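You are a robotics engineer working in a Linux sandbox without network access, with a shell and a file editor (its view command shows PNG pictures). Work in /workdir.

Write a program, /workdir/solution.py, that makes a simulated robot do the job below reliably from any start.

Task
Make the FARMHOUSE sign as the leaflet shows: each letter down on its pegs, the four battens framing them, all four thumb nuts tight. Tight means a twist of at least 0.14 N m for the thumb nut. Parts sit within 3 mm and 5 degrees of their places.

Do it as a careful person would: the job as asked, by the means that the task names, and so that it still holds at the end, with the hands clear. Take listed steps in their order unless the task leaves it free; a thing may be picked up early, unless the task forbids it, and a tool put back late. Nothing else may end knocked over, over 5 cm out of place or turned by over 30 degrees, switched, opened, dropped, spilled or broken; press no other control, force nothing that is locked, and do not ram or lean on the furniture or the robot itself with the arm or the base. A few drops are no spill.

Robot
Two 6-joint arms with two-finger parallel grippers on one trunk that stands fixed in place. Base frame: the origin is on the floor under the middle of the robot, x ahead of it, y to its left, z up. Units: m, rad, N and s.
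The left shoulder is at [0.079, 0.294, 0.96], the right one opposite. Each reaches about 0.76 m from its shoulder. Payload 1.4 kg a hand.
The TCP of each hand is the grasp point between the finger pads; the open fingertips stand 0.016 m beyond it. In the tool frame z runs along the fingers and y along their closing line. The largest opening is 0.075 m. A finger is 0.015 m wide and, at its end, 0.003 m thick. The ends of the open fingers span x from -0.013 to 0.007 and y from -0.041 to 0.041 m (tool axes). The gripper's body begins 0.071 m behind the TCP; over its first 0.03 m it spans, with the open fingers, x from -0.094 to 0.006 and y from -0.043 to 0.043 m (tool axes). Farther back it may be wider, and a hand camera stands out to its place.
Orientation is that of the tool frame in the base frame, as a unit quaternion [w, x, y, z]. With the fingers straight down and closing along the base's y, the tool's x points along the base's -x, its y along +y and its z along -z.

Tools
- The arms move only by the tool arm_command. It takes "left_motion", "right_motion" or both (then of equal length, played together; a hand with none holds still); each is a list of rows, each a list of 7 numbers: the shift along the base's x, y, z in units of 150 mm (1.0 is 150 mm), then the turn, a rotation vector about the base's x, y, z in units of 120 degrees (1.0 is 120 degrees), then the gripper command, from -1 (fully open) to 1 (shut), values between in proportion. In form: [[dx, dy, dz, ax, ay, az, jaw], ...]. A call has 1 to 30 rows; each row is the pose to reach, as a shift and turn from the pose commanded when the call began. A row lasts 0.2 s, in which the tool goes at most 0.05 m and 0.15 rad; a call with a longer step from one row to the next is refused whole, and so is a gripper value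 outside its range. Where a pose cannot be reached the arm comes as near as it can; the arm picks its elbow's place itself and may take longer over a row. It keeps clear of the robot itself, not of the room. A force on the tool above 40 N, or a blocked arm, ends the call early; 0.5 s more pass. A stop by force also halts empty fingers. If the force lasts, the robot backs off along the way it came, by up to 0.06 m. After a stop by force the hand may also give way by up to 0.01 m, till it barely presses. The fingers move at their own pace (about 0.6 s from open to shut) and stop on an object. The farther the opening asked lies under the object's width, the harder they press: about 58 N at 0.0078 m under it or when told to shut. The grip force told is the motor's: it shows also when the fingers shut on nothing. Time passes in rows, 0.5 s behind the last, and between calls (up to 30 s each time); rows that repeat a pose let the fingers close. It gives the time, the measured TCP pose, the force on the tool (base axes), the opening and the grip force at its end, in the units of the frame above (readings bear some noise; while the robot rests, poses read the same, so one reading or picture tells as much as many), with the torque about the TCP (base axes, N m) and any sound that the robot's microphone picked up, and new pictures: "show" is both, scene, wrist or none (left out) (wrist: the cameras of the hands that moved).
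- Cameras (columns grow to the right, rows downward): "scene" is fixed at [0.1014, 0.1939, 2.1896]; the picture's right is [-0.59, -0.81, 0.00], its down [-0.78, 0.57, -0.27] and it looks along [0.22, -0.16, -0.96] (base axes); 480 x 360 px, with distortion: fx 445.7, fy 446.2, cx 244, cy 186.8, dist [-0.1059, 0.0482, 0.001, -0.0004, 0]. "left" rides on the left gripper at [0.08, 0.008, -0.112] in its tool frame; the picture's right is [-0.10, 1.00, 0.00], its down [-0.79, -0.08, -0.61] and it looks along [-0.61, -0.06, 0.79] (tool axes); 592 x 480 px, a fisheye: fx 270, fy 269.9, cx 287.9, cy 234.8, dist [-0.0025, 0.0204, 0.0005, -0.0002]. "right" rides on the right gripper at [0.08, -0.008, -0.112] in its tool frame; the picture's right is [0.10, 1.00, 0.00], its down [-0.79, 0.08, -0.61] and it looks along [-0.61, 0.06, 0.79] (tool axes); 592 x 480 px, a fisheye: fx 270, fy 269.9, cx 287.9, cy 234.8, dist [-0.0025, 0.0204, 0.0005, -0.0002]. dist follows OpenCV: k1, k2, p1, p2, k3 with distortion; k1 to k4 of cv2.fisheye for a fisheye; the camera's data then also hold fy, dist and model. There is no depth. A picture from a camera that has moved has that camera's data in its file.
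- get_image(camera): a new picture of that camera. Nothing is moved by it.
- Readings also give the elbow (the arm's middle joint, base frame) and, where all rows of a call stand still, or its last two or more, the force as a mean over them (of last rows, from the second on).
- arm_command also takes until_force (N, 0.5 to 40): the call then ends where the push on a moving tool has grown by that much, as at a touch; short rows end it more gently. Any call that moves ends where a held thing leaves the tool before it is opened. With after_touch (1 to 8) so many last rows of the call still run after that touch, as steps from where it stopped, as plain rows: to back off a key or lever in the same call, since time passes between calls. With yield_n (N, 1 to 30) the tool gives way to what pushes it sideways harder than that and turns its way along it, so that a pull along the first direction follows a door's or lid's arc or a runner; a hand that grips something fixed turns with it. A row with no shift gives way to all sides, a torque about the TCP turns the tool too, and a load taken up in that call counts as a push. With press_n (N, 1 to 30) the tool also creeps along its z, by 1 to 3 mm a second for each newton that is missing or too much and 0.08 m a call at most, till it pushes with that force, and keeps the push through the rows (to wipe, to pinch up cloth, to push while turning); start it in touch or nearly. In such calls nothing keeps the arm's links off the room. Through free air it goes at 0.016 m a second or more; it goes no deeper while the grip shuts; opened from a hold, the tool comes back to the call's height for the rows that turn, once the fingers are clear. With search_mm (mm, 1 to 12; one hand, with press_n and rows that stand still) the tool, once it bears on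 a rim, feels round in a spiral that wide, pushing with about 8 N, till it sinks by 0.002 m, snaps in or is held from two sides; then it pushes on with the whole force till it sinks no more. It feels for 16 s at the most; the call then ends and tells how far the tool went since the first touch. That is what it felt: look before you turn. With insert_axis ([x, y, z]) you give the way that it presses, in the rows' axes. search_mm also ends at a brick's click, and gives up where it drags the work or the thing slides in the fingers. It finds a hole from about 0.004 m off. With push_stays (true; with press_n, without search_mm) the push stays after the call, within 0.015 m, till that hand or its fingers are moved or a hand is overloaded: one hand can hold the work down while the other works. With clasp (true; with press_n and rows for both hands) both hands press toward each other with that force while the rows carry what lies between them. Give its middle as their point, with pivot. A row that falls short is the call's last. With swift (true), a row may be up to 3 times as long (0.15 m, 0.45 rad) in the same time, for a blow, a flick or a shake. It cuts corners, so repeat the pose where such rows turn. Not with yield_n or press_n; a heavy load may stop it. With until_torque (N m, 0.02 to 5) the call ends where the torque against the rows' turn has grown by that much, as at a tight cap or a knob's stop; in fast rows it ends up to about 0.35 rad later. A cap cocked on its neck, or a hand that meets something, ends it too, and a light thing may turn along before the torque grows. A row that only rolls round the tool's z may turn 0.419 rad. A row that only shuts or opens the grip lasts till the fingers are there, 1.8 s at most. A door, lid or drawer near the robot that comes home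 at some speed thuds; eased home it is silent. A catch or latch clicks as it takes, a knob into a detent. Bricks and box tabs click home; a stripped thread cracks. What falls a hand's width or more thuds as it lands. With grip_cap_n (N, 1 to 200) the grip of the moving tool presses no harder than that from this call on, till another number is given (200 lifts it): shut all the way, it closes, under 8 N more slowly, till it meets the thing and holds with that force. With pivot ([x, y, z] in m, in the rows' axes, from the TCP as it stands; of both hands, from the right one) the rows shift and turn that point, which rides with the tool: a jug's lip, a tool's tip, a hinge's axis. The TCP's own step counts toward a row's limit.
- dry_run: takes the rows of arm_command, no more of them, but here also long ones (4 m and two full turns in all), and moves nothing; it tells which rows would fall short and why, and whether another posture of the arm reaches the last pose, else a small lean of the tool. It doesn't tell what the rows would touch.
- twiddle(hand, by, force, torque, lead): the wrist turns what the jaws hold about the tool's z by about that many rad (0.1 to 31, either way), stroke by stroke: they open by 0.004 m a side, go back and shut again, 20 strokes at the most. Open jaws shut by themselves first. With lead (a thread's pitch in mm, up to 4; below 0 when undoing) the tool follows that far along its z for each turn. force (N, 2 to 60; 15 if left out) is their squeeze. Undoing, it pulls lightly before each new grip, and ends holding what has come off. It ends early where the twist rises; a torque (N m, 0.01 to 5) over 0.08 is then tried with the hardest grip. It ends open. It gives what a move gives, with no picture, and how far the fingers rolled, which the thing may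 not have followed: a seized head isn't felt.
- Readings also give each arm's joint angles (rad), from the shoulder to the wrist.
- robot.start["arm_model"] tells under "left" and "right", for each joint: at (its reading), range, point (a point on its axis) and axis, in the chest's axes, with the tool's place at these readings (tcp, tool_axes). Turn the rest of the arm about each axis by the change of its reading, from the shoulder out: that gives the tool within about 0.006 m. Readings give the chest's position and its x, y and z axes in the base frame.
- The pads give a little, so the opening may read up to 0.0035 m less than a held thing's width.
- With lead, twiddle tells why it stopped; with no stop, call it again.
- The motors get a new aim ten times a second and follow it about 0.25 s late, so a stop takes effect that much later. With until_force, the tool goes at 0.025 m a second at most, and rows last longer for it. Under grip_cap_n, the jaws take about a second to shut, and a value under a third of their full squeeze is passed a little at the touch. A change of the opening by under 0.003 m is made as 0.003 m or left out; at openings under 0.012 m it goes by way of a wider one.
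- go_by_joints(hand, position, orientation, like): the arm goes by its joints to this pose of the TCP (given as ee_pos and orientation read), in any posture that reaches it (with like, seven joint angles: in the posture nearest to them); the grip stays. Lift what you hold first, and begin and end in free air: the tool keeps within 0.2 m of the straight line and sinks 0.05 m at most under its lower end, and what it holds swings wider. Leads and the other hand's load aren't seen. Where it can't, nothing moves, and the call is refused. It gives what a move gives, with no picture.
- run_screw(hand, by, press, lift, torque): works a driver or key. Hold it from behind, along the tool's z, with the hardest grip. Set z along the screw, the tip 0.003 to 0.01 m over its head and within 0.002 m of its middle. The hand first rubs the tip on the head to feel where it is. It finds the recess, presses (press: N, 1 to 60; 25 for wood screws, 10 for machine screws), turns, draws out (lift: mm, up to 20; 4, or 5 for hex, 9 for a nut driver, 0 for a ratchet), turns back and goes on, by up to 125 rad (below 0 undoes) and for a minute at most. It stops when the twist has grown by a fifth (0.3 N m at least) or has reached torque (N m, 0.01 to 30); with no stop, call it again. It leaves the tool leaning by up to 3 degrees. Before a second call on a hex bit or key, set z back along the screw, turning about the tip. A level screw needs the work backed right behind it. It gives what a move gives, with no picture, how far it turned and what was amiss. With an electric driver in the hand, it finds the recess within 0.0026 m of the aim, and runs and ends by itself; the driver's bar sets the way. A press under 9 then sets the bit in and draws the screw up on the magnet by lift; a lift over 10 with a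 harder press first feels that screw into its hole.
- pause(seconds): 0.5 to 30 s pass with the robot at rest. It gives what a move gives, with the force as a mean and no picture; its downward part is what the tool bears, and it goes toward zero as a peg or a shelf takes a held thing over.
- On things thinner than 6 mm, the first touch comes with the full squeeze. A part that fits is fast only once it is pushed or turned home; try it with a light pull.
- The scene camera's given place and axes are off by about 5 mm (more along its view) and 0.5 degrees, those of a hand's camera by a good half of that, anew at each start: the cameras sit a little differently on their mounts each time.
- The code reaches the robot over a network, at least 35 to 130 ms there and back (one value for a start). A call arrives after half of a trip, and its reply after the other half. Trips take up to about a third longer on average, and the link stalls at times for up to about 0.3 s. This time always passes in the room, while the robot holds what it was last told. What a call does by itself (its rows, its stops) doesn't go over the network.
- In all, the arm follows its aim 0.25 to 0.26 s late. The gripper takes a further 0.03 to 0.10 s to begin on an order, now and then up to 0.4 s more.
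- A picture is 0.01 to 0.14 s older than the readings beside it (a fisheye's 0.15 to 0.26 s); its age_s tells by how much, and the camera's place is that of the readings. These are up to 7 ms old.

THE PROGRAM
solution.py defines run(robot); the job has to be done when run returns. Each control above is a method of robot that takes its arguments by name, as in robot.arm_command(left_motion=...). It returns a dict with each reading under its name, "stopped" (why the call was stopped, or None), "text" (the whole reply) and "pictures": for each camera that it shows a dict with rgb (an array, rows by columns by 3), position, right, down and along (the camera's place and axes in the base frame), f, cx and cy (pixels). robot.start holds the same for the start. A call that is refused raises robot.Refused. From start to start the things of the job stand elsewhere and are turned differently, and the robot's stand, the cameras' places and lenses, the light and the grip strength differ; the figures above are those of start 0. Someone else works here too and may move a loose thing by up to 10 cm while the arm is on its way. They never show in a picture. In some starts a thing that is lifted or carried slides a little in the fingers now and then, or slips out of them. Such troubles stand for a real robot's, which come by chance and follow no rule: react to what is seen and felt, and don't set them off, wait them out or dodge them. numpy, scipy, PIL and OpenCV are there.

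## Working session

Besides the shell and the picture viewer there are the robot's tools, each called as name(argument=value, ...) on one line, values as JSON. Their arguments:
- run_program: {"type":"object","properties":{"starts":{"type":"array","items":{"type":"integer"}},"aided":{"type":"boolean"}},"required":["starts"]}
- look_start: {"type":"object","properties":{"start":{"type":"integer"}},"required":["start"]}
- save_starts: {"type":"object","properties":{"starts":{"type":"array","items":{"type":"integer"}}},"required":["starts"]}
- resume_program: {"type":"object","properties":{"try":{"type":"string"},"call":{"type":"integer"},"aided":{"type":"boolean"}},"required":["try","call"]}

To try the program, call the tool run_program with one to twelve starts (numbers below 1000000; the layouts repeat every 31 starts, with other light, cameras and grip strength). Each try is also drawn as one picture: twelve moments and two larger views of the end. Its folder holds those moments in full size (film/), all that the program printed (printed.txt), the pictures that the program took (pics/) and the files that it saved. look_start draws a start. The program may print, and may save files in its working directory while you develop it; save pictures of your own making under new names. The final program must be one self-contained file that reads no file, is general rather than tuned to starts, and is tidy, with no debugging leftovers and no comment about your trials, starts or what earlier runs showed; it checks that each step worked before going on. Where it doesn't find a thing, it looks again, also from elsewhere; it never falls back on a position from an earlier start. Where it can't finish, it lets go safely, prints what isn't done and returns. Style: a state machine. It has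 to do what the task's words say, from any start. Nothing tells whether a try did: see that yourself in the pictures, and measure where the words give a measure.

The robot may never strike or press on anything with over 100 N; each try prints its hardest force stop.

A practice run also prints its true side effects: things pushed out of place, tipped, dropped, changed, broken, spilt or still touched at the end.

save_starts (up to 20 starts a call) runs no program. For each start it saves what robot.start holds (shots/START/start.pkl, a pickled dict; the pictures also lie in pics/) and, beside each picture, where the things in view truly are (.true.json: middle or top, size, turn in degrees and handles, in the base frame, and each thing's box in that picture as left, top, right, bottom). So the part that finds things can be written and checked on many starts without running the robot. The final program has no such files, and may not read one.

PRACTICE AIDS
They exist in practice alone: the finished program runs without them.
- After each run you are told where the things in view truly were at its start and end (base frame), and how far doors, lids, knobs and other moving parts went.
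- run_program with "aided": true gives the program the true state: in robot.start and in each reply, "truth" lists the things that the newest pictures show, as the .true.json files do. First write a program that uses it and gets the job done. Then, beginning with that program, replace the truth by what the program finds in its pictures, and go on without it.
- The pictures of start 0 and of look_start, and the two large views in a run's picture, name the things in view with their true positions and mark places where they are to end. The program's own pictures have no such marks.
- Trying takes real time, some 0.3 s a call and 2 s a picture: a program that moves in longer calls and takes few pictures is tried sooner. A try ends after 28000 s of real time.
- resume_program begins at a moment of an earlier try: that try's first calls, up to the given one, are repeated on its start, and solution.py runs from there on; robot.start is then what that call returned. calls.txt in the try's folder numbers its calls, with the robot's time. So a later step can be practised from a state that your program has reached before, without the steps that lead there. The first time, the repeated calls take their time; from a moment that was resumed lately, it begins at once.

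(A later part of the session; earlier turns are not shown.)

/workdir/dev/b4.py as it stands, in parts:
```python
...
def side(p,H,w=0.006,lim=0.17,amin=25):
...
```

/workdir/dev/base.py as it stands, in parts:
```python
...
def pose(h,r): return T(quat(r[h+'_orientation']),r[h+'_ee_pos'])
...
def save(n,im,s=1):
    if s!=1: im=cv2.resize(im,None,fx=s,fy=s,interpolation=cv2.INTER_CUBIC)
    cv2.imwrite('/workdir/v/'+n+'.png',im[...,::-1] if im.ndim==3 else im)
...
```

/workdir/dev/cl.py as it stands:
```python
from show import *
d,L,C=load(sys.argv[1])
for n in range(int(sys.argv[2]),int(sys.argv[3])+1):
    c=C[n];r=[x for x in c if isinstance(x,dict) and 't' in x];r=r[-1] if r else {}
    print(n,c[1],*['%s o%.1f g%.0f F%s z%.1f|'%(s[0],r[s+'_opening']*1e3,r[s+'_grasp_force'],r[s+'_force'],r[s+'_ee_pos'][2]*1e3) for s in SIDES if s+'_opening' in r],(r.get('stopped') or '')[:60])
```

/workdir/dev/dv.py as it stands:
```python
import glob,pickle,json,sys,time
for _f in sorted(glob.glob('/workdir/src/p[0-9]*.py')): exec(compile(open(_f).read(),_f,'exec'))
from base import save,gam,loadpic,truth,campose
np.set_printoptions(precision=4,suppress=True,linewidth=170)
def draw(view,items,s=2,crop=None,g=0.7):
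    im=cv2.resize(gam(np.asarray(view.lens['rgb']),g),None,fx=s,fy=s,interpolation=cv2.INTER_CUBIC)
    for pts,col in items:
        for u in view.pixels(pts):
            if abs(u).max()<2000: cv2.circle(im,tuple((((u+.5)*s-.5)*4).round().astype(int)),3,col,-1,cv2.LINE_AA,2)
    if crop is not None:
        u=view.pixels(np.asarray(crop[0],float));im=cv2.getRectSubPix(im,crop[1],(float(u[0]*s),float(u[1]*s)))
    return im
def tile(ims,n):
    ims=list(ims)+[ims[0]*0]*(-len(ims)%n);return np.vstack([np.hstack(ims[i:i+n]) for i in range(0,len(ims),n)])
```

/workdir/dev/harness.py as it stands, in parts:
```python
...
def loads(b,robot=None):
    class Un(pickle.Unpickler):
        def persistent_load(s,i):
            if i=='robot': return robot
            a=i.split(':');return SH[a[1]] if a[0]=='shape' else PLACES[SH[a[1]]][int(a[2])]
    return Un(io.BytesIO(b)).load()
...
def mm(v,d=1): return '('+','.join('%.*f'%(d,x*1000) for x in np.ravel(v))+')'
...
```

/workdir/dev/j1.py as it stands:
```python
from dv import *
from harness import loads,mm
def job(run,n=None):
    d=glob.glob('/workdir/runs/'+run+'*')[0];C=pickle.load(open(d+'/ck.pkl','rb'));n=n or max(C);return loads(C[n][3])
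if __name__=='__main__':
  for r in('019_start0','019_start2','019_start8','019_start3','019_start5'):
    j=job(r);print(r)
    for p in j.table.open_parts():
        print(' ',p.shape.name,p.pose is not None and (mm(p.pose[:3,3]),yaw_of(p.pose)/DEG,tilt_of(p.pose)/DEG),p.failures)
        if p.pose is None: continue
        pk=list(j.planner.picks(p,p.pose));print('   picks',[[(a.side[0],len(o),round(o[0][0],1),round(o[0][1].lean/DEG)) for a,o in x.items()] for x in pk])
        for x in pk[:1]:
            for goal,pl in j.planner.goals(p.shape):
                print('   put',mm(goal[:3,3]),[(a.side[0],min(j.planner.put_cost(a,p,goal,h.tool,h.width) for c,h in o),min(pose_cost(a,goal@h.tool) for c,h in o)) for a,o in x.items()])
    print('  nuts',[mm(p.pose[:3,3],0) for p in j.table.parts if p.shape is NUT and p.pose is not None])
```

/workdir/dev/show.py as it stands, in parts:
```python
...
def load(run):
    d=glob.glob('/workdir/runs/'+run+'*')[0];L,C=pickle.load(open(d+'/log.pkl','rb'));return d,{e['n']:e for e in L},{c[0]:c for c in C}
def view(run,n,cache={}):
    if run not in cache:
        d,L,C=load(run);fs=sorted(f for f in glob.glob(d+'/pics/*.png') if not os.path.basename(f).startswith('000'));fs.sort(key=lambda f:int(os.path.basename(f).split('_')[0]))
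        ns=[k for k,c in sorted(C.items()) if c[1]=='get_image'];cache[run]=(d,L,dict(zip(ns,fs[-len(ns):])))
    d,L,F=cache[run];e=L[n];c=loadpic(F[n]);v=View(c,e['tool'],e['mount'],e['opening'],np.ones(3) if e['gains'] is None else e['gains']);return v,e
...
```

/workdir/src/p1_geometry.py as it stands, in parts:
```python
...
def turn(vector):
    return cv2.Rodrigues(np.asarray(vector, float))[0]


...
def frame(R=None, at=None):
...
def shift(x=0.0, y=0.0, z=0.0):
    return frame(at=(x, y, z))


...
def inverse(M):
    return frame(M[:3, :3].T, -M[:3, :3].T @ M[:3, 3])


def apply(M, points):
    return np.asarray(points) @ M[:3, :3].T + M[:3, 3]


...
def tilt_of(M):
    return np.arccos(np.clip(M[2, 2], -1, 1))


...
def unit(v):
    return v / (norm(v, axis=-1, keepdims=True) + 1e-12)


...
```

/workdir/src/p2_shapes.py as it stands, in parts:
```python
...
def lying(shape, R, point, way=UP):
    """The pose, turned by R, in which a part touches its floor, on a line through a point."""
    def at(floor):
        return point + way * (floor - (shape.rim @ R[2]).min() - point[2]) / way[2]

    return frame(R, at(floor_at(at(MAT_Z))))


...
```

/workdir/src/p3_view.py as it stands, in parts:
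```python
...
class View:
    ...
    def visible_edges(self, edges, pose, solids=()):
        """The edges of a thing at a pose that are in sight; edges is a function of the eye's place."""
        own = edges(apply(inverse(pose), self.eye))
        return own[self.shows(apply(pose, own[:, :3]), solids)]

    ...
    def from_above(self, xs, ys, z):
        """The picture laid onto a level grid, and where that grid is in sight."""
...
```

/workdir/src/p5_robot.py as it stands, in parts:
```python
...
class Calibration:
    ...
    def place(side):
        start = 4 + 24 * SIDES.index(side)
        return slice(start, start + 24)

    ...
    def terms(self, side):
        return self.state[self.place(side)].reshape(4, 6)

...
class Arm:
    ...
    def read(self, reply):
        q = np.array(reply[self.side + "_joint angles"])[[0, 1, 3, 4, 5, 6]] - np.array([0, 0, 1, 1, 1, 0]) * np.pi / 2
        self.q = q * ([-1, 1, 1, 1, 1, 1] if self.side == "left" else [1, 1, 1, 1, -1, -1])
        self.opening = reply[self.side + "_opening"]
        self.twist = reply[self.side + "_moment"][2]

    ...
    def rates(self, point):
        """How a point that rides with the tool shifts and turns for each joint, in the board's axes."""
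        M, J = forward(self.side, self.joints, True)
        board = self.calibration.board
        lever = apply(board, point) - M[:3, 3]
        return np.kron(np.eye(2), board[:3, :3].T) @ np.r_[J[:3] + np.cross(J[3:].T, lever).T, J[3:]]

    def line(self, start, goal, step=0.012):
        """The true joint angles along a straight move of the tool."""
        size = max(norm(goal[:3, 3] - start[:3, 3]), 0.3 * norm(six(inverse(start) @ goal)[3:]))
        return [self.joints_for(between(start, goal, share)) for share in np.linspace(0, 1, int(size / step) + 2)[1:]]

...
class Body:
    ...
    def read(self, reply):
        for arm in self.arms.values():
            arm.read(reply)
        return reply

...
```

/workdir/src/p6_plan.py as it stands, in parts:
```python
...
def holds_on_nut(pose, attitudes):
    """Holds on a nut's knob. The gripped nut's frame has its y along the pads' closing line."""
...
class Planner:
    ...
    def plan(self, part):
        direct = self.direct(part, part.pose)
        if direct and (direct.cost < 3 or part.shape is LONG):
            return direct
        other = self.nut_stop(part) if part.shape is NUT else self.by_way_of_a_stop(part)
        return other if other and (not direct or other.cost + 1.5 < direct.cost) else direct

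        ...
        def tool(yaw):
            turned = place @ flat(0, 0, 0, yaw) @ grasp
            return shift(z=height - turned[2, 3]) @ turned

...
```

View /workdir/v/o.png

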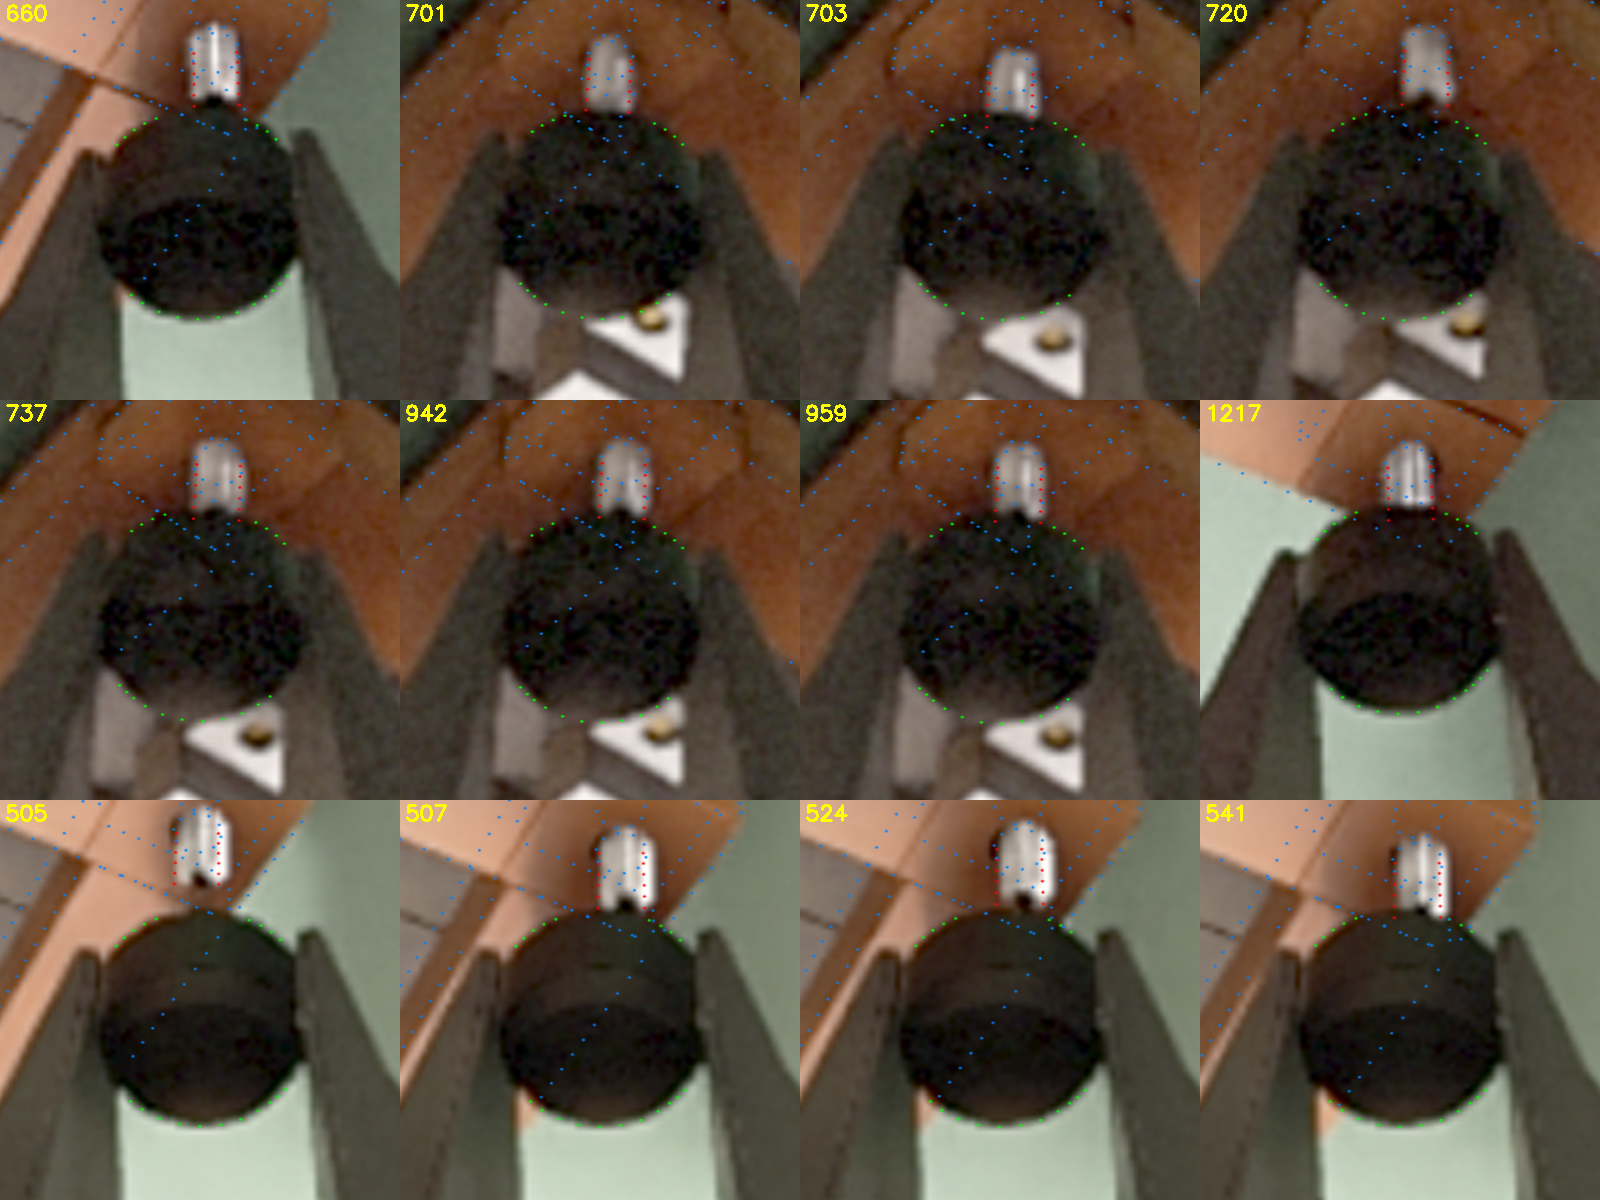

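```bash
cd /workdir/dev; cat > en1.py <<'E'
from j1 import *
from show import load
for run in sys.argv[1:]:
    d,L,C=load(run);CK=pickle.load(open(d+'/ck.pkl','rb'));ks=sorted(CK)
    print(run)
    for i,n in enumerate(ks):
        if CK[n][2]!='engage': continue
        j=loads(CK[n][3]);(arm,g),=j.grasps.items();o=[]
        if j.attempts>3: continue
        sl=arm.rates(j.plan.place[:3,3])[:3,1]
        for k in range(n-1,ks[i+1]+1):
            r=C[k][3]
            if arm.side+'_joint angles' in r:
                arm.read(r);P=arm.tool@inverse(g);o.append(mm(apply(P,[0,0,-.009])-j.plan.place[:3,3]+[0,0,.009]))
        h=j.cell.held[arm]
        print(n,j.attempts,arm.side[0],mm(j.plan.place[:2,3],0),'sl%.2f'%(norm(sl[:2])/abs(sl[2])),'h',mm(h[:3,3]),'t%.0f'%(tilt_of(j.plan.part.pose)/DEG),o[0],o[2],o[3],o[4],CK[ks[i+1]][2][:3],L[n]['tied'])
E
python3 en1.py 027_start46 027_start49 027_start55 027_start32
```

```text
027_start46
507 0 l (-290,-57) sl0.67 h (1.9,0.3,6.7) t0 (0.4,3.6,14.6) (-0.9,2.1,11.1) (3.7,-0.2,12.7) (1.1,-0.9,12.3) ret True
524 1 l (-290,-57) sl0.67 h (2.1,0.3,6.5) t0 (-0.1,4.3,14.2) (-0.1,2.3,11.0) (6.7,2.8,9.1) (5.3,1.0,9.2) ret True
541 2 l (-290,-57) sl0.67 h (2.2,0.3,6.3) t0 (1.0,1.7,15.3) (1.2,-1.2,11.5) (3.5,0.3,13.0) (1.6,-0.3,13.2) ret True
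562 3 l (-290,-57) sl0.67 h (2.5,0.4,6.0) t1 (1.5,1.4,12.7) (0.6,1.1,11.7) (8.0,-1.2,9.5) (6.2,-1.1,9.6) ret True
726 0 r (290,-57) sl0.65 h (2.8,-0.3,7.0) t0 (-0.2,3.2,14.5) (-0.8,0.6,10.0) (-0.5,0.2,9.7) (-1.8,-0.6,9.5) ret True
745 1 r (290,-57) sl0.65 h (3.1,-0.4,6.5) t0 (-1.8,3.4,15.5) (-2.2,-0.1,9.9) (2.9,1.5,11.3) (0.2,1.3,11.3) ret True
764 2 r (290,-57) sl0.65 h (3.4,-0.3,6.0) t1 (0.7,1.2,13.9) (-0.7,-0.9,11.1) (1.2,1.5,11.8) (0.6,2.3,12.3) ret True
783 3 r (290,-57) sl0.65 h (3.7,-0.3,5.8) t1 (0.4,3.6,15.8) (0.9,0.9,10.9) (4.9,2.1,8.8) (4.9,2.0,9.0) ret True
1086 0 l (-290,-57) sl0.67 h (0.6,0.1,8.1) t2 (3.5,9.5,21.9) (9.1,-0.8,10.1) (0.1,-7.6,11.9) (-4.2,-5.4,11.9) ret True
1105 1 l (-290,-57) sl0.67 h (1.7,0.0,7.0) t0 (0.6,4.0,14.8) (1.2,1.0,10.3) (7.7,2.0,10.8) (6.4,0.5,10.9) ret True
1124 2 l (-290,-57) sl0.67 h (2.0,0.2,6.8) t0 (-0.3,1.6,13.2) (-0.8,0.7,11.1) (8.3,-0.1,11.1) (6.0,-1.0,11.5) run True
1438 0 r (290,-57) sl0.65 h (1.4,-0.0,8.1) t0 (-0.1,-0.4,23.9) (0.2,-0.8,23.7) (4.0,3.1,24.8) (3.0,0.4,24.6) ret True
1465 1 r (290,-57) sl0.65 h (1.4,-0.0,8.1) t1 (1.3,5.0,23.9) (1.6,4.5,23.5) (5.8,4.0,24.5) (2.0,0.5,24.5) ret True
1492 2 r (290,-57) sl0.65 h (1.4,-0.0,8.1) t1 (0.7,4.6,24.1) (0.6,5.1,24.0) (3.5,2.9,25.2) (2.7,1.7,25.3) ret True
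1519 3 r (290,-57) sl0.64 h (1.4,-0.2,7.6) t0 (2.8,2.8,24.3) (4.1,2.1,24.0) (4.2,3.7,24.9) (4.6,4.3,25.6) ret True
027_start49
626 0 l (-290,-57) sl0.65 h (2.5,0.1,7.2) t0 (0.4,3.0,13.4) (-0.0,-2.2,4.5) (-0.6,0.4,5.6) (-1.2,0.4,5.9) run True
674 0 r (290,-57) sl0.67 h (2.2,-0.1,6.4) t1 (-0.5,3.2,14.5) (0.5,0.5,10.2) (0.2,1.6,12.1) (-0.8,1.1,12.2) ret True
691 1 r (290,-57) sl0.67 h (2.5,-0.2,5.9) t0 (-0.9,4.0,15.4) (0.3,1.0,10.8) (1.8,2.2,12.6) (1.3,1.8,12.4) ret True
708 2 r (290,-57) sl0.67 h (2.6,-0.1,5.5) t0 (0.7,2.3,14.9) (0.3,-0.4,10.6) (0.5,0.8,12.7) (0.3,1.0,12.7) ret True
725 3 r (290,-57) sl0.67 h (2.8,-0.2,5.4) t0 (1.0,4.2,14.7) (0.9,1.8,10.9) (5.0,3.7,9.2) (4.9,3.1,9.0) ret True
1002 0 l (-290,57) sl0.46 h (3.7,0.2,5.8) t1 (0.7,3.8,14.1) (0.1,2.7,9.4) (6.9,3.8,8.2) (7.1,2.8,7.8) ret True
1029 1 l (-290,57) sl0.46 h (4.0,0.3,5.4) t0 (-0.5,4.6,13.0) (0.6,3.7,9.9) (6.3,3.6,9.0) (6.0,3.0,8.6) ret True
1056 2 l (-290,57) sl0.46 h (4.0,0.3,5.4) t1 (-0.6,3.1,13.3) (0.6,2.2,10.3) (7.6,1.5,9.0) (7.4,0.4,9.1) ret True
1079 3 l (-290,57) sl0.46 h (4.1,0.3,5.3) t0 (0.8,4.2,13.7) (1.4,2.7,9.7) (2.6,5.2,17.4) (2.5,5.2,17.4) ret True
1394 0 r (290,-57) sl0.67 h (0.8,-0.0,7.1) t0 (-0.0,2.0,14.3) (2.1,-3.2,4.8) (-3.2,-0.6,5.4) (-3.1,0.3,6.1) run True
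027_start55
613 0 l (-290,-57) sl0.58 h (1.8,0.4,7.7) t1 (0.1,1.8,14.1) (1.0,0.3,10.7) (-1.6,0.1,11.4) (-1.5,-0.5,11.3) ret True
630 1 l (-290,-57) sl0.58 h (2.1,0.4,7.3) t0 (0.2,2.8,13.7) (0.3,1.1,10.7) (7.5,3.7,10.4) (7.4,3.4,10.5) ret True
647 2 l (-290,-57) sl0.58 h (2.3,0.4,7.1) t0 (0.4,1.6,13.6) (0.9,-0.2,10.6) (3.9,0.9,14.0) (0.7,0.3,13.9) ret True
664 3 l (-290,-57) sl0.58 h (2.5,0.4,6.9) t0 (0.5,2.5,14.4) (0.7,0.8,10.3) (2.3,2.0,13.6) (2.1,1.5,13.6) ret True
928 0 l (-290,-57) sl0.59 h (0.1,0.1,10.2) t0 (-2.0,1.7,22.6) (-3.3,1.4,21.9) (2.8,0.7,25.5) (0.2,2.2,25.5) ret True
955 1 l (-290,-57) sl0.59 h (0.9,0.0,9.5) t0 (1.4,1.8,22.9) (2.8,1.9,22.0) (3.7,-0.2,25.9) (0.5,-0.5,25.8) ret True
982 2 l (-290,-57) sl0.59 h (2.2,0.1,8.1) t0 (1.0,0.5,24.7) (0.8,0.3,23.3) (3.0,1.1,27.2) (0.7,1.0,27.0) ret True
1009 3 l (-290,-57) sl0.59 h (2.4,0.2,7.7) t0 (0.4,1.4,24.9) (1.1,1.3,24.0) (4.7,0.3,27.4) (2.5,0.4,27.9) ret True
1310 0 l (-290,-57) sl0.58 h (2.3,0.4,7.5) t3 (-6.1,-10.9,25.2) (-7.5,-11.6,24.7) (2.8,6.1,28.7) (1.7,6.5,28.1) ret True
1337 1 l (-290,-57) sl0.58 h (2.1,0.3,7.8) t0 (-0.9,4.9,25.0) (-0.6,5.1,24.2) (6.6,3.6,28.6) (5.1,3.1,28.5) ret True
1364 2 l (-290,-57) sl0.58 h (2.5,0.3,7.3) t1 (0.1,3.2,25.1) (-1.0,3.3,24.2) (5.9,2.0,28.1) (4.1,1.4,28.2) ret True
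1391 3 l (-290,-57) sl0.58 h (2.7,0.4,7.0) t0 (0.3,2.3,25.7) (-0.8,1.8,24.7) (6.6,3.4,28.6) (1.3,3.2,28.8) ret True
1684 0 r (290,-57) sl0.56 h (2.1,-0.0,6.5) t1 (-0.5,0.2,16.0) (0.9,-4.4,5.4) (-1.2,-0.8,7.3) (-2.1,-1.0,6.8) run True
1754 0 r (290,57) sl0.42 h (4.0,-0.1,6.7) t0 (0.6,1.6,12.6) (2.1,1.5,9.9) (1.8,1.0,13.2) (1.8,0.2,13.1) ret True
1771 1 r (290,57) sl0.42 h (4.4,-0.1,6.2) t0 (-0.4,1.1,13.2) (0.2,1.6,10.4) (1.7,0.6,12.5) (2.1,-0.1,12.2) ret True
1790 2 r (290,57) sl0.42 h (4.8,-0.1,5.6) t1 (0.1,-1.2,12.6) (3.0,-3.1,6.3) (-0.9,1.1,8.5) (-2.3,1.5,8.3) run True
027_start32
786 0 l (-290,-57) sl0.51 h (2.0,0.3,8.4) t0 (1.3,1.3,13.9) (1.6,-2.8,5.6) (-0.8,-1.8,6.4) (-3.4,-0.0,6.3) run True
856 0 r (290,-57) sl0.54 h (3.3,-0.2,6.2) t0 (0.6,0.6,13.6) (3.4,-2.7,6.6) (1.0,-0.7,6.9) (0.8,0.4,7.1) run True
924 0 r (290,57) sl0.41 h (0.6,-0.2,7.3) t0 (1.2,0.6,11.6) (-1.0,-1.1,4.8) (2.1,0.2,6.4) (-1.7,1.3,6.3) run True
974 0 l (-290,57) sl0.39 h (1.7,0.4,8.1) t0 (1.7,0.1,13.0) (1.0,-2.2,4.1) (-0.5,-2.0,3.8) (-0.9,-0.9,4.2) ret True
993 1 l (-290,57) sl0.39 h (2.0,0.4,7.8) t0 (-1.4,1.3,12.5) (-1.8,0.6,10.1) (8.0,-1.1,5.8) (5.1,-2.0,6.7) run True
```

```bash
cd /workdir/dev; cat > tx.py <<'E'
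from show import *
from j1 import job
d,L,C=load(sys.argv[1])
for n in map(int,sys.argv[2:]):
    if n not in C: print(n,'missing');continue
    c=C[n];r=c[3];print(n,c[1],{k:(len(v) if isinstance(v,list) else v) for k,v in c[2].items()})
    for s in SIDES:
        if s+'_motion' in c[2]: print('  ',s,r.get(s+'_ee_pos'),r.get(s+'_joint angles'),r.get(s+'_elbow'),r.get(s+'_force'),'last row',np.array(c[2][s+'_motion'][-1]))
    print('  ',[l for l in r['text'].split('\n') if 'short' in l or 'stop' in l])
E
python3 tx.py 027_start49 872 873 1243 1244 1280 1533; python3 tx.py 027_start41 642 971 1011;  python3 tx.py 027_start31 848; python3 tx.py 027_start38 92 164 407 1391
```

```text
872 get_image {'camera': 'right'}
   []
873 arm_command {'right_motion': 14}
   right [0.3905, -0.5468, 0.8299] [-0.658, 0.752, 0.0, 1.381, 0.941, 1.566, 0.155] [0.2189, -0.423, 1.1531] [-2.5, 3.2, -0.2] last row [-1.6282 -0.2128  0.1192  0.1755  0.1681 -0.2571  0.1813]
   ['stops so far: 1', 'stopped in row 10 (right hand): the arm was blocked; the commanded pose is now the measured one']
1243 get_image {'camera': 'right'}
   []
1244 arm_command {'right_motion': 15}
   right [0.3825, -0.547, 0.8479] [-0.674, 0.707, 0.0, 1.388, 0.981, 1.56, 0.154] [0.2091, -0.42, 1.1612] [2.6, 4.8, 4.3] last row [-1.2818 -0.4218 -0.2889  0.2999  0.2904 -0.2461  0.1813]
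   ['stops so far: 2', 'stopped in row 11 (right hand): the arm was blocked (forearm on something outside); the commanded pose is now the measured one']
1280 arm_command {'left_motion': 21}
   left [0.5245, 0.2329, 0.8132] [0.319, 1.297, 0.0, 0.527, 1.504, 1.852, -1.018] [0.3199, 0.2139, 1.0308] [-7.9, 2.9, 0.8] last row [-0.2432 -0.073   0.6857 -0.1489 -0.2095  0.6311  0.0133]
   ['left hand out of reach, approached as far as the arm can: row 2 (row 2: joint 4 at its end (1 is at the shoulder); short by 0.021 m and 0.017 rad)', 'stops so far: 2']
1533 arm_command {'right_motion': 13}
   right [0.4198, -0.5549, 0.8282] [-0.632, 0.815, 0.0, 1.272, 0.932, 1.571, 0.155] [0.2309, -0.4251, 1.1408] [-5.8, 4.6, -0.2] last row [-1.6329 -0.1626  0.1265  0.1807  0.1623 -0.2571  0.0133]
   ['stops so far: 3', 'stopped in row 8 (right hand): the arm was blocked; the commanded pose is now the measured one']
642 arm_command {'left_motion': 27, 'swift': True, 'grip_cap_n': 15}
   left [0.425, 0.1652, 0.7858] [0.386, 0.742, 0.0, 1.588, 0.997, 1.403, -1.963] [0.2443, 0.2248, 1.155] [0.3, 0.5, 0.0] last row [-0.1086  0.0859 -0.1686  0.0157  0.0404 -0.0121  1.    ]
   ["left hand out of reach, approached as far as the arm can: row 1 (row 1: the arm can't take that pose from this posture; short by 0.0 m and 0.07 rad)"]
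971 arm_command {'right_motion': 14}
   right [0.2865, -0.6177, 0.8253] [-0.941, 0.801, 0.0, 1.337, 1.063, 1.597, 0.005] [0.1832, -0.4688, 1.144] [-1.5, 1.5, -0.9] last row [-1.6672 -0.2268  0.087   0.1743  0.1689 -0.261   0.0133]
   ['stops so far: 1', 'stopped in row 11 (right hand): the arm was blocked; the commanded pose is now the measured one']
1011 arm_command {'right_motion': 22}
   right [0.3111, 0.1305, 0.853] [1.222, 0.654, 0.0, 1.614, 0.515, 2.367, 1.723] [0.1221, -0.1299, 1.1698] [-0.1, -0.8, 3.2] last row [-0.5234  3.6996 -1.0109  0.2421 -0.3933 -0.3462  0.0133]
   ["right hand out of reach, approached as far as the arm can: row 18 (row 18: the arm would meet the robot's body; short by 0.012 m and 0.035 rad)", 'stops so far: 1']
848 arm_command {'left_motion': 27, 'swift': True, 'grip_cap_n': 15}
   left [0.4743, 0.2084, 0.7857] [0.244, 0.784, 0.0, 1.504, 0.941, 1.395, -1.92] [0.2598, 0.25, 1.1471] [-0.3, 0.1, 0.5] last row [-0.0836  0.0301 -0.0379  0.0039  0.0296 -0.017   1.    ]
   ["left hand out of reach, approached as far as the arm can: row 1 (row 1: the arm can't take that pose from this posture; short by 0.0 m and 0.052 rad)"]
92 arm_command {'right_motion': 5}
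   right [0.2658, 0.0038, 0.7666] [0.965, 0.613, 0.0, 1.911, 0.429, 1.635, 0.332] [0.1581, -0.1591, 1.1761] [0.5, 0.0, 4.4] last row [-0.0573  0.0232 -0.1379 -0.0005  0.004  -0.0064 -0.9733]
   ["right hand out of reach, approached as far as the arm can: row 3 (row 3: the arm would meet the robot's body; short by 0.007 m and 0.035 rad)"]
164 arm_command {'left_motion': 4}
   left [0.2415, -0.0392, 0.7835] [0.963, 0.595, 0.0, 1.878, 0.6, 1.049, -1.553] [0.156, 0.1619, 1.179] [-0.4, -0.5, 3.2] last row [ 0.0457  0.0034 -0.0873 -0.0057  0.0019  0.0087 -0.9733]
   ["left hand out of reach, approached as far as the arm can: row 2 (row 2: the arm would meet the robot's body; short by 0.003 m and 0.0 rad)"]
407 arm_command {'left_motion': 6}
   left [0.2437, -0.1224, 0.7832] [1.094, 0.829, 0.0, 1.443, 0.838, 1.143, -1.834] [0.1581, 0.1089, 1.1379] [-1.1, -1.1, 2.3] last row [-0.0147  0.0046 -0.1375  0.0158 -0.0223  0.0012 -0.9733]
   ["left hand out of reach, approached as far as the arm can: row 1 (row 1: the arm would meet the robot's body; short by 0.004 m and 0.035 rad)"]
1391 arm_command {'right_motion': 5}
   right [0.3234, -0.2326, 0.7986] [0.623, 0.155, 0.0, 2.733, -0.271, 2.347, 0.595] [0.11, -0.2638, 1.2211] [1.6, -0.6, 4.1] last row [ 0.0248  0.08   -0.0756  0.0148 -0.0144 -0.023   0.0133]
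   ["right hand out of reach, approached as far as the arm can: row 1 (row 1: the arm would meet the robot's body; short by 0.004 m and 0.017 rad)"]
```

```bash
cd /workdir/dev; python3 - <<'E'
from show import *
import glob
ims=[]
for r,ns in(('027_start49',(872,875,1243)),('027_start41',(970,973))):
    d,L,C=load(r)
    for n in ns:
        k=min((k for k in L if k>=n));v,e=view(r,k);ims.append(cv2.resize(gam(np.asarray(v.lens['rgb']),.7),(520,420)));print(k,e['side'],apply(e['board'],e['tool'][:3,3]))
ims.append(cv2.resize(cv2.imread('/workdir/runs/027_start49/pics/000_scene.png')[...,::-1],(520,420)))
save('o',tile(ims,3))
E
python3 tx.py 027_start49 869 871 874 | cut -c1-250
```

```text
872 right [ 0.5162 -0.5298  0.8314]
877 right [ 0.3346 -0.1432  0.8294]
1243 right [ 0.4818 -0.5218  0.8498]
970 right [ 0.4721 -0.6027  0.8318]
975 right [ 0.2162 -0.262   0.833 ]
869 arm_command {'right_motion': 16}
   right [0.5562, -0.2245, 0.8528] [0.173, 0.595, 0.0, 1.648, 0.276, 1.677, 0.161] [0.2258, -0.2709, 1.179] [-8.0, -2.4, 0.7] last row [ 1.5776  1.2622 -0.6232  0.0115 -0.3101 -0.0112  0.1813]
   []
871 arm_command {'right_motion': 14}
   right [0.5272, -0.5253, 0.831] [-0.449, 0.895, 0.0, 1.131, 0.744, 1.604, 0.103] [0.2638, -0.398, 1.125] [-11.1, 5.7, -0.4] last row [-0.2514 -1.9739 -0.1925  0.0433  0.1436 -0.2368  0.1813]
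   []
874 go_by_joints {'hand': 'right', 'position': 3, 'orientation': 4}
   ['stops so far: 1']
```

View /workdir/v/o.png

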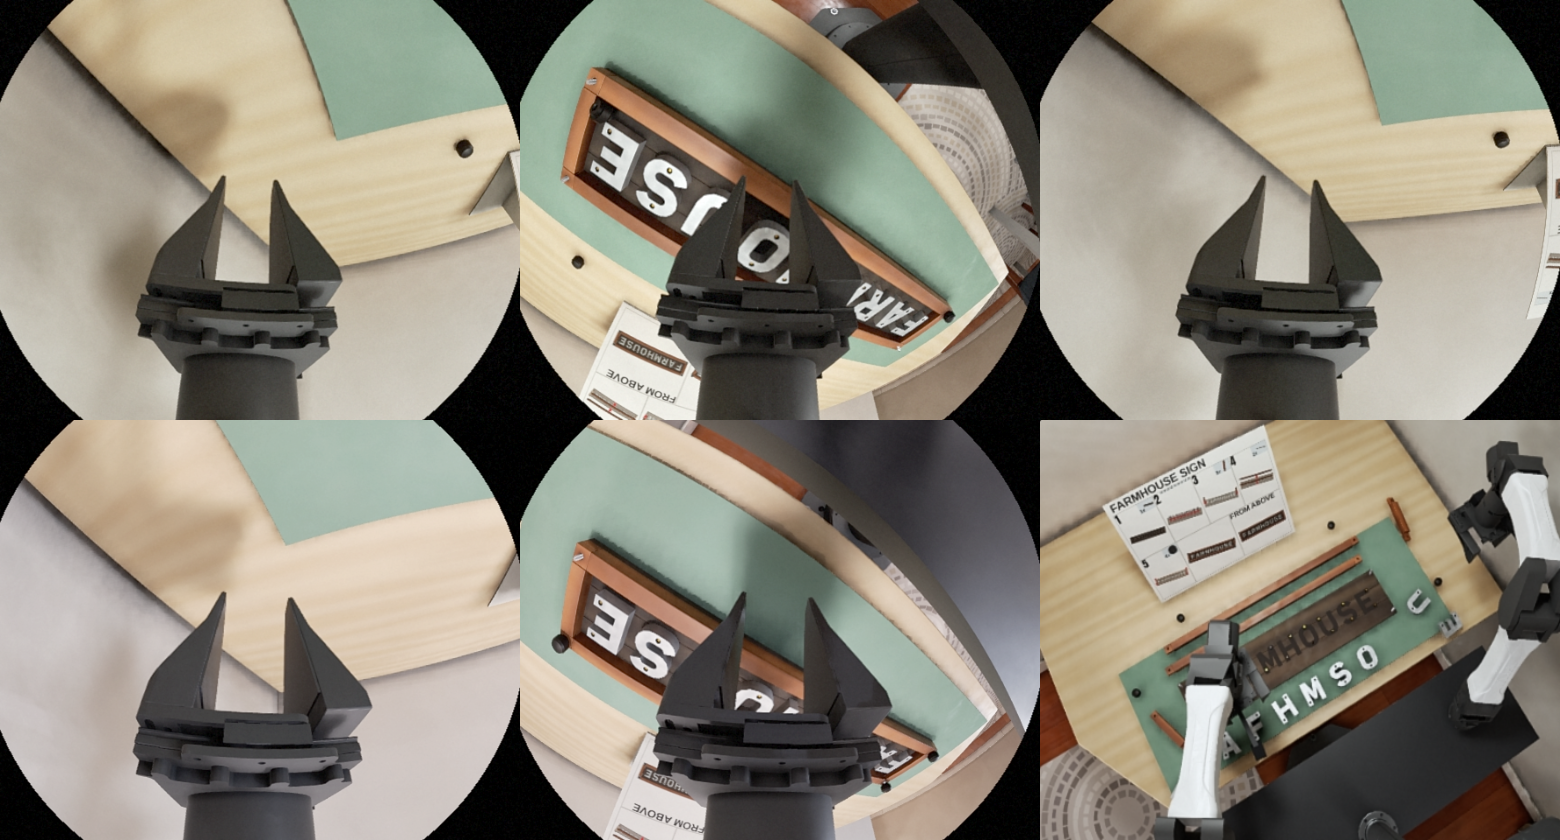

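```bash
cd /workdir/dev; python3 - <<'E'
from show import *
from j1 import job,loads
ims=[]
for r,n in(('027_start49',872),('027_start41',970),('027_start49',1243)):
    v,e=view(r,n);xs=np.arange(.25,.75,.001);ys=np.arange(.5,-.2,-.001)
    rgb,seen=v.from_above(xs,ys,TABLE_Z);im=gam(np.clip(rgb,0,255).astype(np.uint8),.8).copy()
    for x in np.arange(.3,.75,.05): cv2.line(im,(int((x-.25)*1000),0),(int((x-.25)*1000),700),(255,0,0),1);cv2.putText(im,'%.2f'%x,(int((x-.25)*1000),15),0,.4,(255,255,0))
    for y in np.arange(-.1,.5,.1): cv2.line(im,(0,int((.5-y)*1000)),(500,int((.5-y)*1000)),(255,0,0),1);cv2.putText(im,'%.1f'%y,(0,int((.5-y)*1000)),0,.4,(255,255,0))
    ims.append(im)
save('o',tile(ims,3))
for r,n in(('027_start49',873),('027_start49',1244),('027_start49',1533),('027_start41',971),('027_start49',871),('027_start41',969)):
    d,L,C=load(r);j=job(r);arm=j.cell.arms[1];arm.read(C[n][3]);T=arm.tool
    q=arm.joints;B=inverse(arm.calibration.board)
    M=frame(at=SHOULDER['right']);P=[]
    for axis,point,angle in zip(JOINT_AXES,JOINT_POINTS,q):
        P.append(apply(B@M,point));R=turn(axis*angle);M=M@frame(R,point-R@point)
    print(r,n,'tcp',mm(T[:3,3],0),'body max u',mm(apply(T,BODY_POINTS)[:,0].max(),0),'j4',mm(P[3],0),'j5',mm(P[4],0))
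E
```

```text
027_start49 873 tcp (512,-20,82) body max u (609) j4 (538,2,323) j5 (540,5,250)
027_start49 1244 tcp (513,-28,99) body max u (611) j4 (540,-7,341) j5 (542,-4,267)
027_start49 1533 tcp (520,9,80) body max u (614) j4 (537,21,322) j5 (541,27,249)
027_start41 971 tcp (470,-68,78) body max u (580) j4 (534,-25,309) j5 (526,-31,236)
027_start49 871 tcp (487,115,80) body max u (560) j4 (470,79,321) j5 (480,102,251)
027_start41 969 tcp (438,146,77) body max u (513) j4 (420,114,318) j5 (432,134,248)
```

View /workdir/v/o.png

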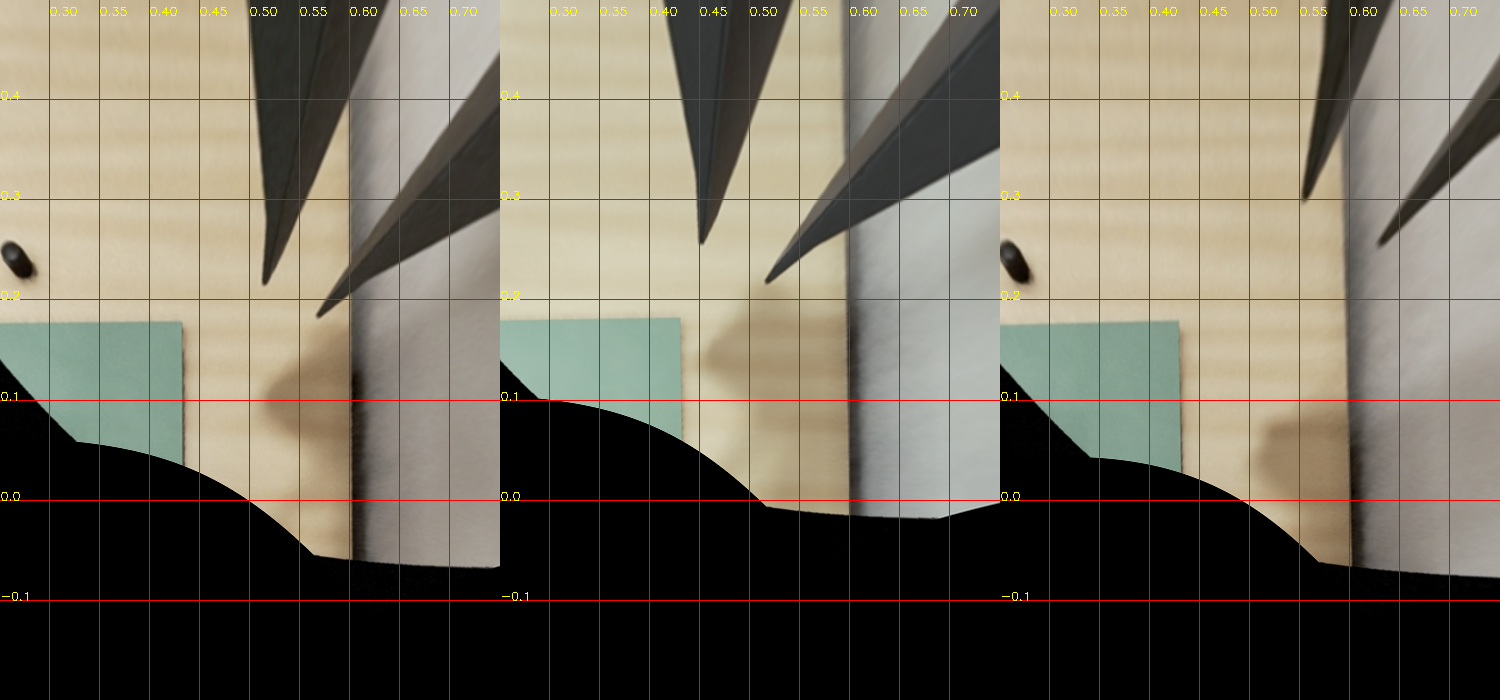

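```bash
cd /workdir/dev; python3 tx.py 027_start41 637 638 639 640 641 642 | cut -c1-330; python3 - <<'E'
from show import *
from j1 import job
j=job('027_start41',641);a=j.cell.arms[0];print(a.command,a.q,JOINT_LOW,JOINT_HIGH,a.calibration.terms('left')[0]);print(j.robot)
d,L,C=load('027_start41');print(np.array(C[642][2]['left_motion'])[[0,1,2,3,12,13,14,15,-2,-1]]);print(C[642][3]['text'][:900])
import pickle;st=pickle.load(open(glob.glob('/workdir/shots/0/start.pkl')[0],'rb'));print([x['range'] for x in st['arm_model']['left']['joints']] if 'joints' in st['arm_model']['left'] else st['arm_model']['left'])
E
python3 en1.py 027_start32 | tail -2; python3 cl.py 027_start32 974 981
```

```text
637 arm_command {'left_motion': 15}
   left [0.4215, 0.1636, 0.7863] [0.339, 0.74, 0.0, 1.592, 0.826, 1.728, 0.915] [0.247, 0.2343, 1.155] [-0.4, 1.6, 5.9] last row [0. 0. 0. 0. 0. 0. 1.]
   []
638 arm_command {'left_motion': 22}
   left [0.4243, 0.1646, 0.7857] [0.387, 0.74, 0.0, 1.592, 0.927, 1.384, -1.567] [0.2431, 0.2251, 1.1549] [-6.7, 2.3, 3.8] last row [ 0.0558 -0.0589  0.0154 -0.194   0.0628 -1.2196  1.    ]
   []
639 arm_command {'left_motion': 5}
   left [0.4245, 0.1649, 0.7858] [0.387, 0.744, 0.0, 1.587, 1.0, 1.407, -1.963] [0.244, 0.225, 1.154] [-7.4, 3.7, 4.4] last row [ 0.0144  0.0359  0.0026 -0.0059  0.0033 -0.1771  1.    ]
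   []
640 arm_command {'left_motion': 4}
   left [0.4242, 0.1649, 0.7859] [0.387, 0.742, 0.0, 1.588, 1.002, 1.405, -1.97] [0.2443, 0.2248, 1.155] [-2.2, 1.7, -7.4] last row [ 0.0625 -0.0259  0.2123 -0.0107 -0.0259 -0.      1.    ]
   []
641 arm_command {'left_motion': 3}
   left [0.4257, 0.1643, 0.7859] [0.387, 0.742, 0.0, 1.588, 0.991, 1.403, -1.962] [0.2443, 0.2248, 1.155] [0.5, 2.1, -6.5] last row [ 0.076  -0.0157 -0.0108 -0.0027 -0.0244  0.0207  1.    ]
   []
642 arm_command {'left_motion': 27, 'swift': True, 'grip_cap_n': 15}
   left [0.425, 0.1652, 0.7858] [0.386, 0.742, 0.0, 1.588, 0.997, 1.403, -1.963] [0.2443, 0.2248, 1.155] [0.3, 0.5, 0.0] last row [-0.1086  0.0859 -0.1686  0.0157  0.0404 -0.0121  1.    ]
   ["left hand out of reach, approached as far as the arm can: row 1 (row 1: the arm can't take that pose from this posture; short by 0.0 m and 0.07 rad)"]
[-0.3922  0.7024 -0.0049 -0.5912 -0.1454 -1.9446] [-0.387   0.742   0.0172 -0.5798 -0.1678 -1.962 ] [-1.9    -1.     -1.0306 -3.098  -1.5272 -2.0508] [ 1.9     1.9     1.3    -0.0436  1.5272  2.0508] [-0.0593 -0.0395  0.0121 -0.1051 -0.0013  0.0158]
None
[[ 0.      0.      0.      0.      0.      0.      0.0133]
 [-0.0616  0.0162 -0.0586  0.003   0.0068 -0.0206  0.0133]
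 [-0.0896 -0.0161 -0.0626 -0.0038  0.0122  0.1704  0.0133]
 [-0.0569  0.0713 -0.0579  0.0187 -0.0052  0.351   0.0133]
 [-0.1603 -0.0144 -0.0513 -0.0765  0.0438 -1.0992  0.0133]
 [-0.1603 -0.0144 -0.0513 -0.0765  0.0438 -1.0992  0.0133]
 [-0.1603 -0.0144 -0.0513 -0.0765  0.0438 -1.0992  1.    ]
 [-0.0761  0.0542 -0.0605 -0.0535  0.0504 -1.2822  1.    ]
 [-0.1086  0.0859 -0.1686  0.0157  0.0404 -0.0121  1.    ]
 [-0.1086  0.0859 -0.1686  0.0157  0.0404 -0.0121  1.    ]]
t: 969.9
left_ee_pos: [0.425, 0.1652, 0.7858]
left_orientation: [-0.006, 0.912, 0.391, -0.124]
left_force: [0.3, 0.5, 0.0]
left_moment: [0.03, 0.01, -0.03]
left_opening: 0.0374
left_grasp_force: 0.0
left_joint angles: [0.386, 0.742, 0.0, 1.588, 0.997, 1.403, -1.963]
left_elbow: [0.2443, 0.2248, 1.155]
left hand out of reach, approached as far as the arm can: row 1 (row 1: the arm can't take that pose from this posture; short by 0.0 m and 0.07 rad)
right_ee_pos: [0.3576, -0.3965, 0.9474]
right_orientation: [0.038, -0.064, 0.997, -0.026]
right_force: [0.3, -0.8, -0.3]
right_moment: [-0.09, -0.1, -0.08]
right_opening: 0.0371
right_grasp_force: 0.1
right_joint angles: [-0.248, 0.232, 0.0, 1.686, 1.134, 1.599, -0.377]
right_elbow: [0.138, -0.3199, 1.2168]
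left joints allow a turn about the tool's z of: [0.0, -4.189]
chest position: [0.0, 0.0, 0.9601]
chest axes: [[1.0, 0.0, 0.0], [0.0, 1.0, 0
{'at': [0.32201, 0.28815, 0.0, 1.60047, 1.23482, 1.55334, 0.30945], 'range': [[-2.58309, 3.01942], [-1.53589, 2.05949], [0.0, 0.0], [0.03491, 3.05433], [-1.53589, 1.53589], [0.03491, 3.10669], [-2.05949, 2.05949]], 'point': [[0.06, 0.3, -0.0409], [0.079, 0.2936, 0.0], [0.079, 0.2936, 0.0], [0.1501, 0.2699, 0.2531], [0.3887, 0.1903, 0.2335], [0.4274, 0.1774, 0.1603], [0.3904, 0.1891, 0.1243]], 'axis': [[0.0, 0.0, -1.0], [0.3165, 0.9486, 0.0], [0.0, 0.0, 0.0], [0.3165, 0.9486, 0.0], [0.3165, 0.9486, 0.0], [0.9484, -0.3165, 0.0181], [-0.0116, 0.0223, 0.9997]], 'slides': [False, False, False, False, False, False, False], 'tcp': [0.3479, 0.1867, -0.0072], 'tool_axes': [[-0.9999, 0.0127, -0.0119], [0.0129, 0.9997, -0.0222], [0.0116, -0.0223, -0.9997]]}
974 0 l (-290,57) sl0.39 h (1.7,0.4,8.1) t0 (1.7,0.1,13.0) (1.0,-2.2,4.1) (-0.5,-2.0,3.8) (-0.9,-0.9,4.2) ret True
993 1 l (-290,57) sl0.39 h (2.0,0.4,7.8) t0 (-1.4,1.3,12.5) (-1.8,0.6,10.1) (8.0,-1.1,5.8) (5.1,-2.0,6.7) run True
974 get_image 
975 arm_command l o20.8 g57 F[4.6, -0.7, 8.0] z786.1| r o36.7 g0 F[3.6, -0.9, 0.6] z943.2| 
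976 arm_command l o20.8 g57 F[3.6, -0.9, 7.4] z786.1| r o36.7 g0 F[3.8, -0.9, 0.2] z943.2| 
977 arm_command l o20.8 g57 F[-10.0, 3.3, 3.5] z786.5| r o36.7 g0 F[4.0, -0.6, 0.1] z943.2| 
978 arm_command l o20.8 g57 F[-1.4, 1.9, 5.7] z786.0| r o36.7 g0 F[3.9, -0.6, 0.8] z943.3| 
979 arm_command l o20.8 g57 F[-6.9, 2.6, -7.7] z791.6| r o36.7 g0 F[2.4, -1.8, 0.9] z943.3| 
980 arm_command l o20.8 g57 F[-5.8, 2.5, -8.4] z794.9| r o36.7 g0 F[3.8, -0.9, 1.4] z943.3| 
981 arm_command l o20.8 g57 F[1.4, 0.5, -6.0] z796.0| r o36.7 g0 F[2.6, -0.6, 0.2] z943.4| 
```

```bash
cd /workdir/dev; cat > en3.py <<'E'
from show import *
ims=[]
for run in('027_start31','027_start35'):
    d,L,C=load(run)
    print(run,{w for c in C.values() for l in c[3].get('text','').split('\n') if 'sound' in l or 'heard' in l for w in [l]})
    for n,e in L.items():
        if e['state']!='tighten': continue
        v,e=view(run,n);pl=min(PLACES[NUT],key=lambda p:norm(p[:2,3]-v.tool[:2,3]));P=shift(z=.0012)@pl
        f=v.fit(NUT.edges,P,[4*MM,4*MM,.1*MM,.001,.001,.001],(6,4,3,2,2))
        dd=f.pose[:3,3]-P[:3,3];a=unit((P[:3,3]-v.eye)*[1,1,0])
        print(n,e['side'],mm(pl[:2,3],0),'%.2f/%d'%(f.share,f.count),'along%.1f across%.1f'%(dd@a*1e3,dd@np.cross(UP,a)*1e3),'ang%.0f'%(np.arccos(unit(v.eye-P[:3,3])[2])/DEG))
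        ims.append(draw(v,[(apply(P,v.visible_edges(NUT.edges,P)[:,:3]),(0,255,0))],7,(P[:3,3],(400,400)),.5))
save('o',tile(ims,4))
h=min((h for h in holds_on_nut(lying(NUT,np.eye(3),np.array([.35,0,0])),SCREWING)),key=lambda h:h.cost);print(mm(inverse(h.tool)[:3,3]))
E
python3 en3.py
```

```text
027_start31 set()
931 left (-290,-57) 0.83/50 along-0.9 across0.6 ang36
950 left (-290,57) 0.60/36 along1.4 across0.6 ang36
1008 right (290,-57) 0.92/57 along-1.8 across-0.0 ang34
1024 right (290,57) 0.97/60 along-0.1 across0.4 ang33
027_start35 set()
768 left (-290,-57) 0.85/52 along-1.2 across-0.0 ang36
787 left (-290,57) 0.57/34 along-0.1 across0.1 ang36
804 right (290,-57) 0.92/55 along-1.5 across0.3 ang36
820 right (290,57) 1.00/60 along-0.3 across0.5 ang35
(0.2,0.0,8.1)
```

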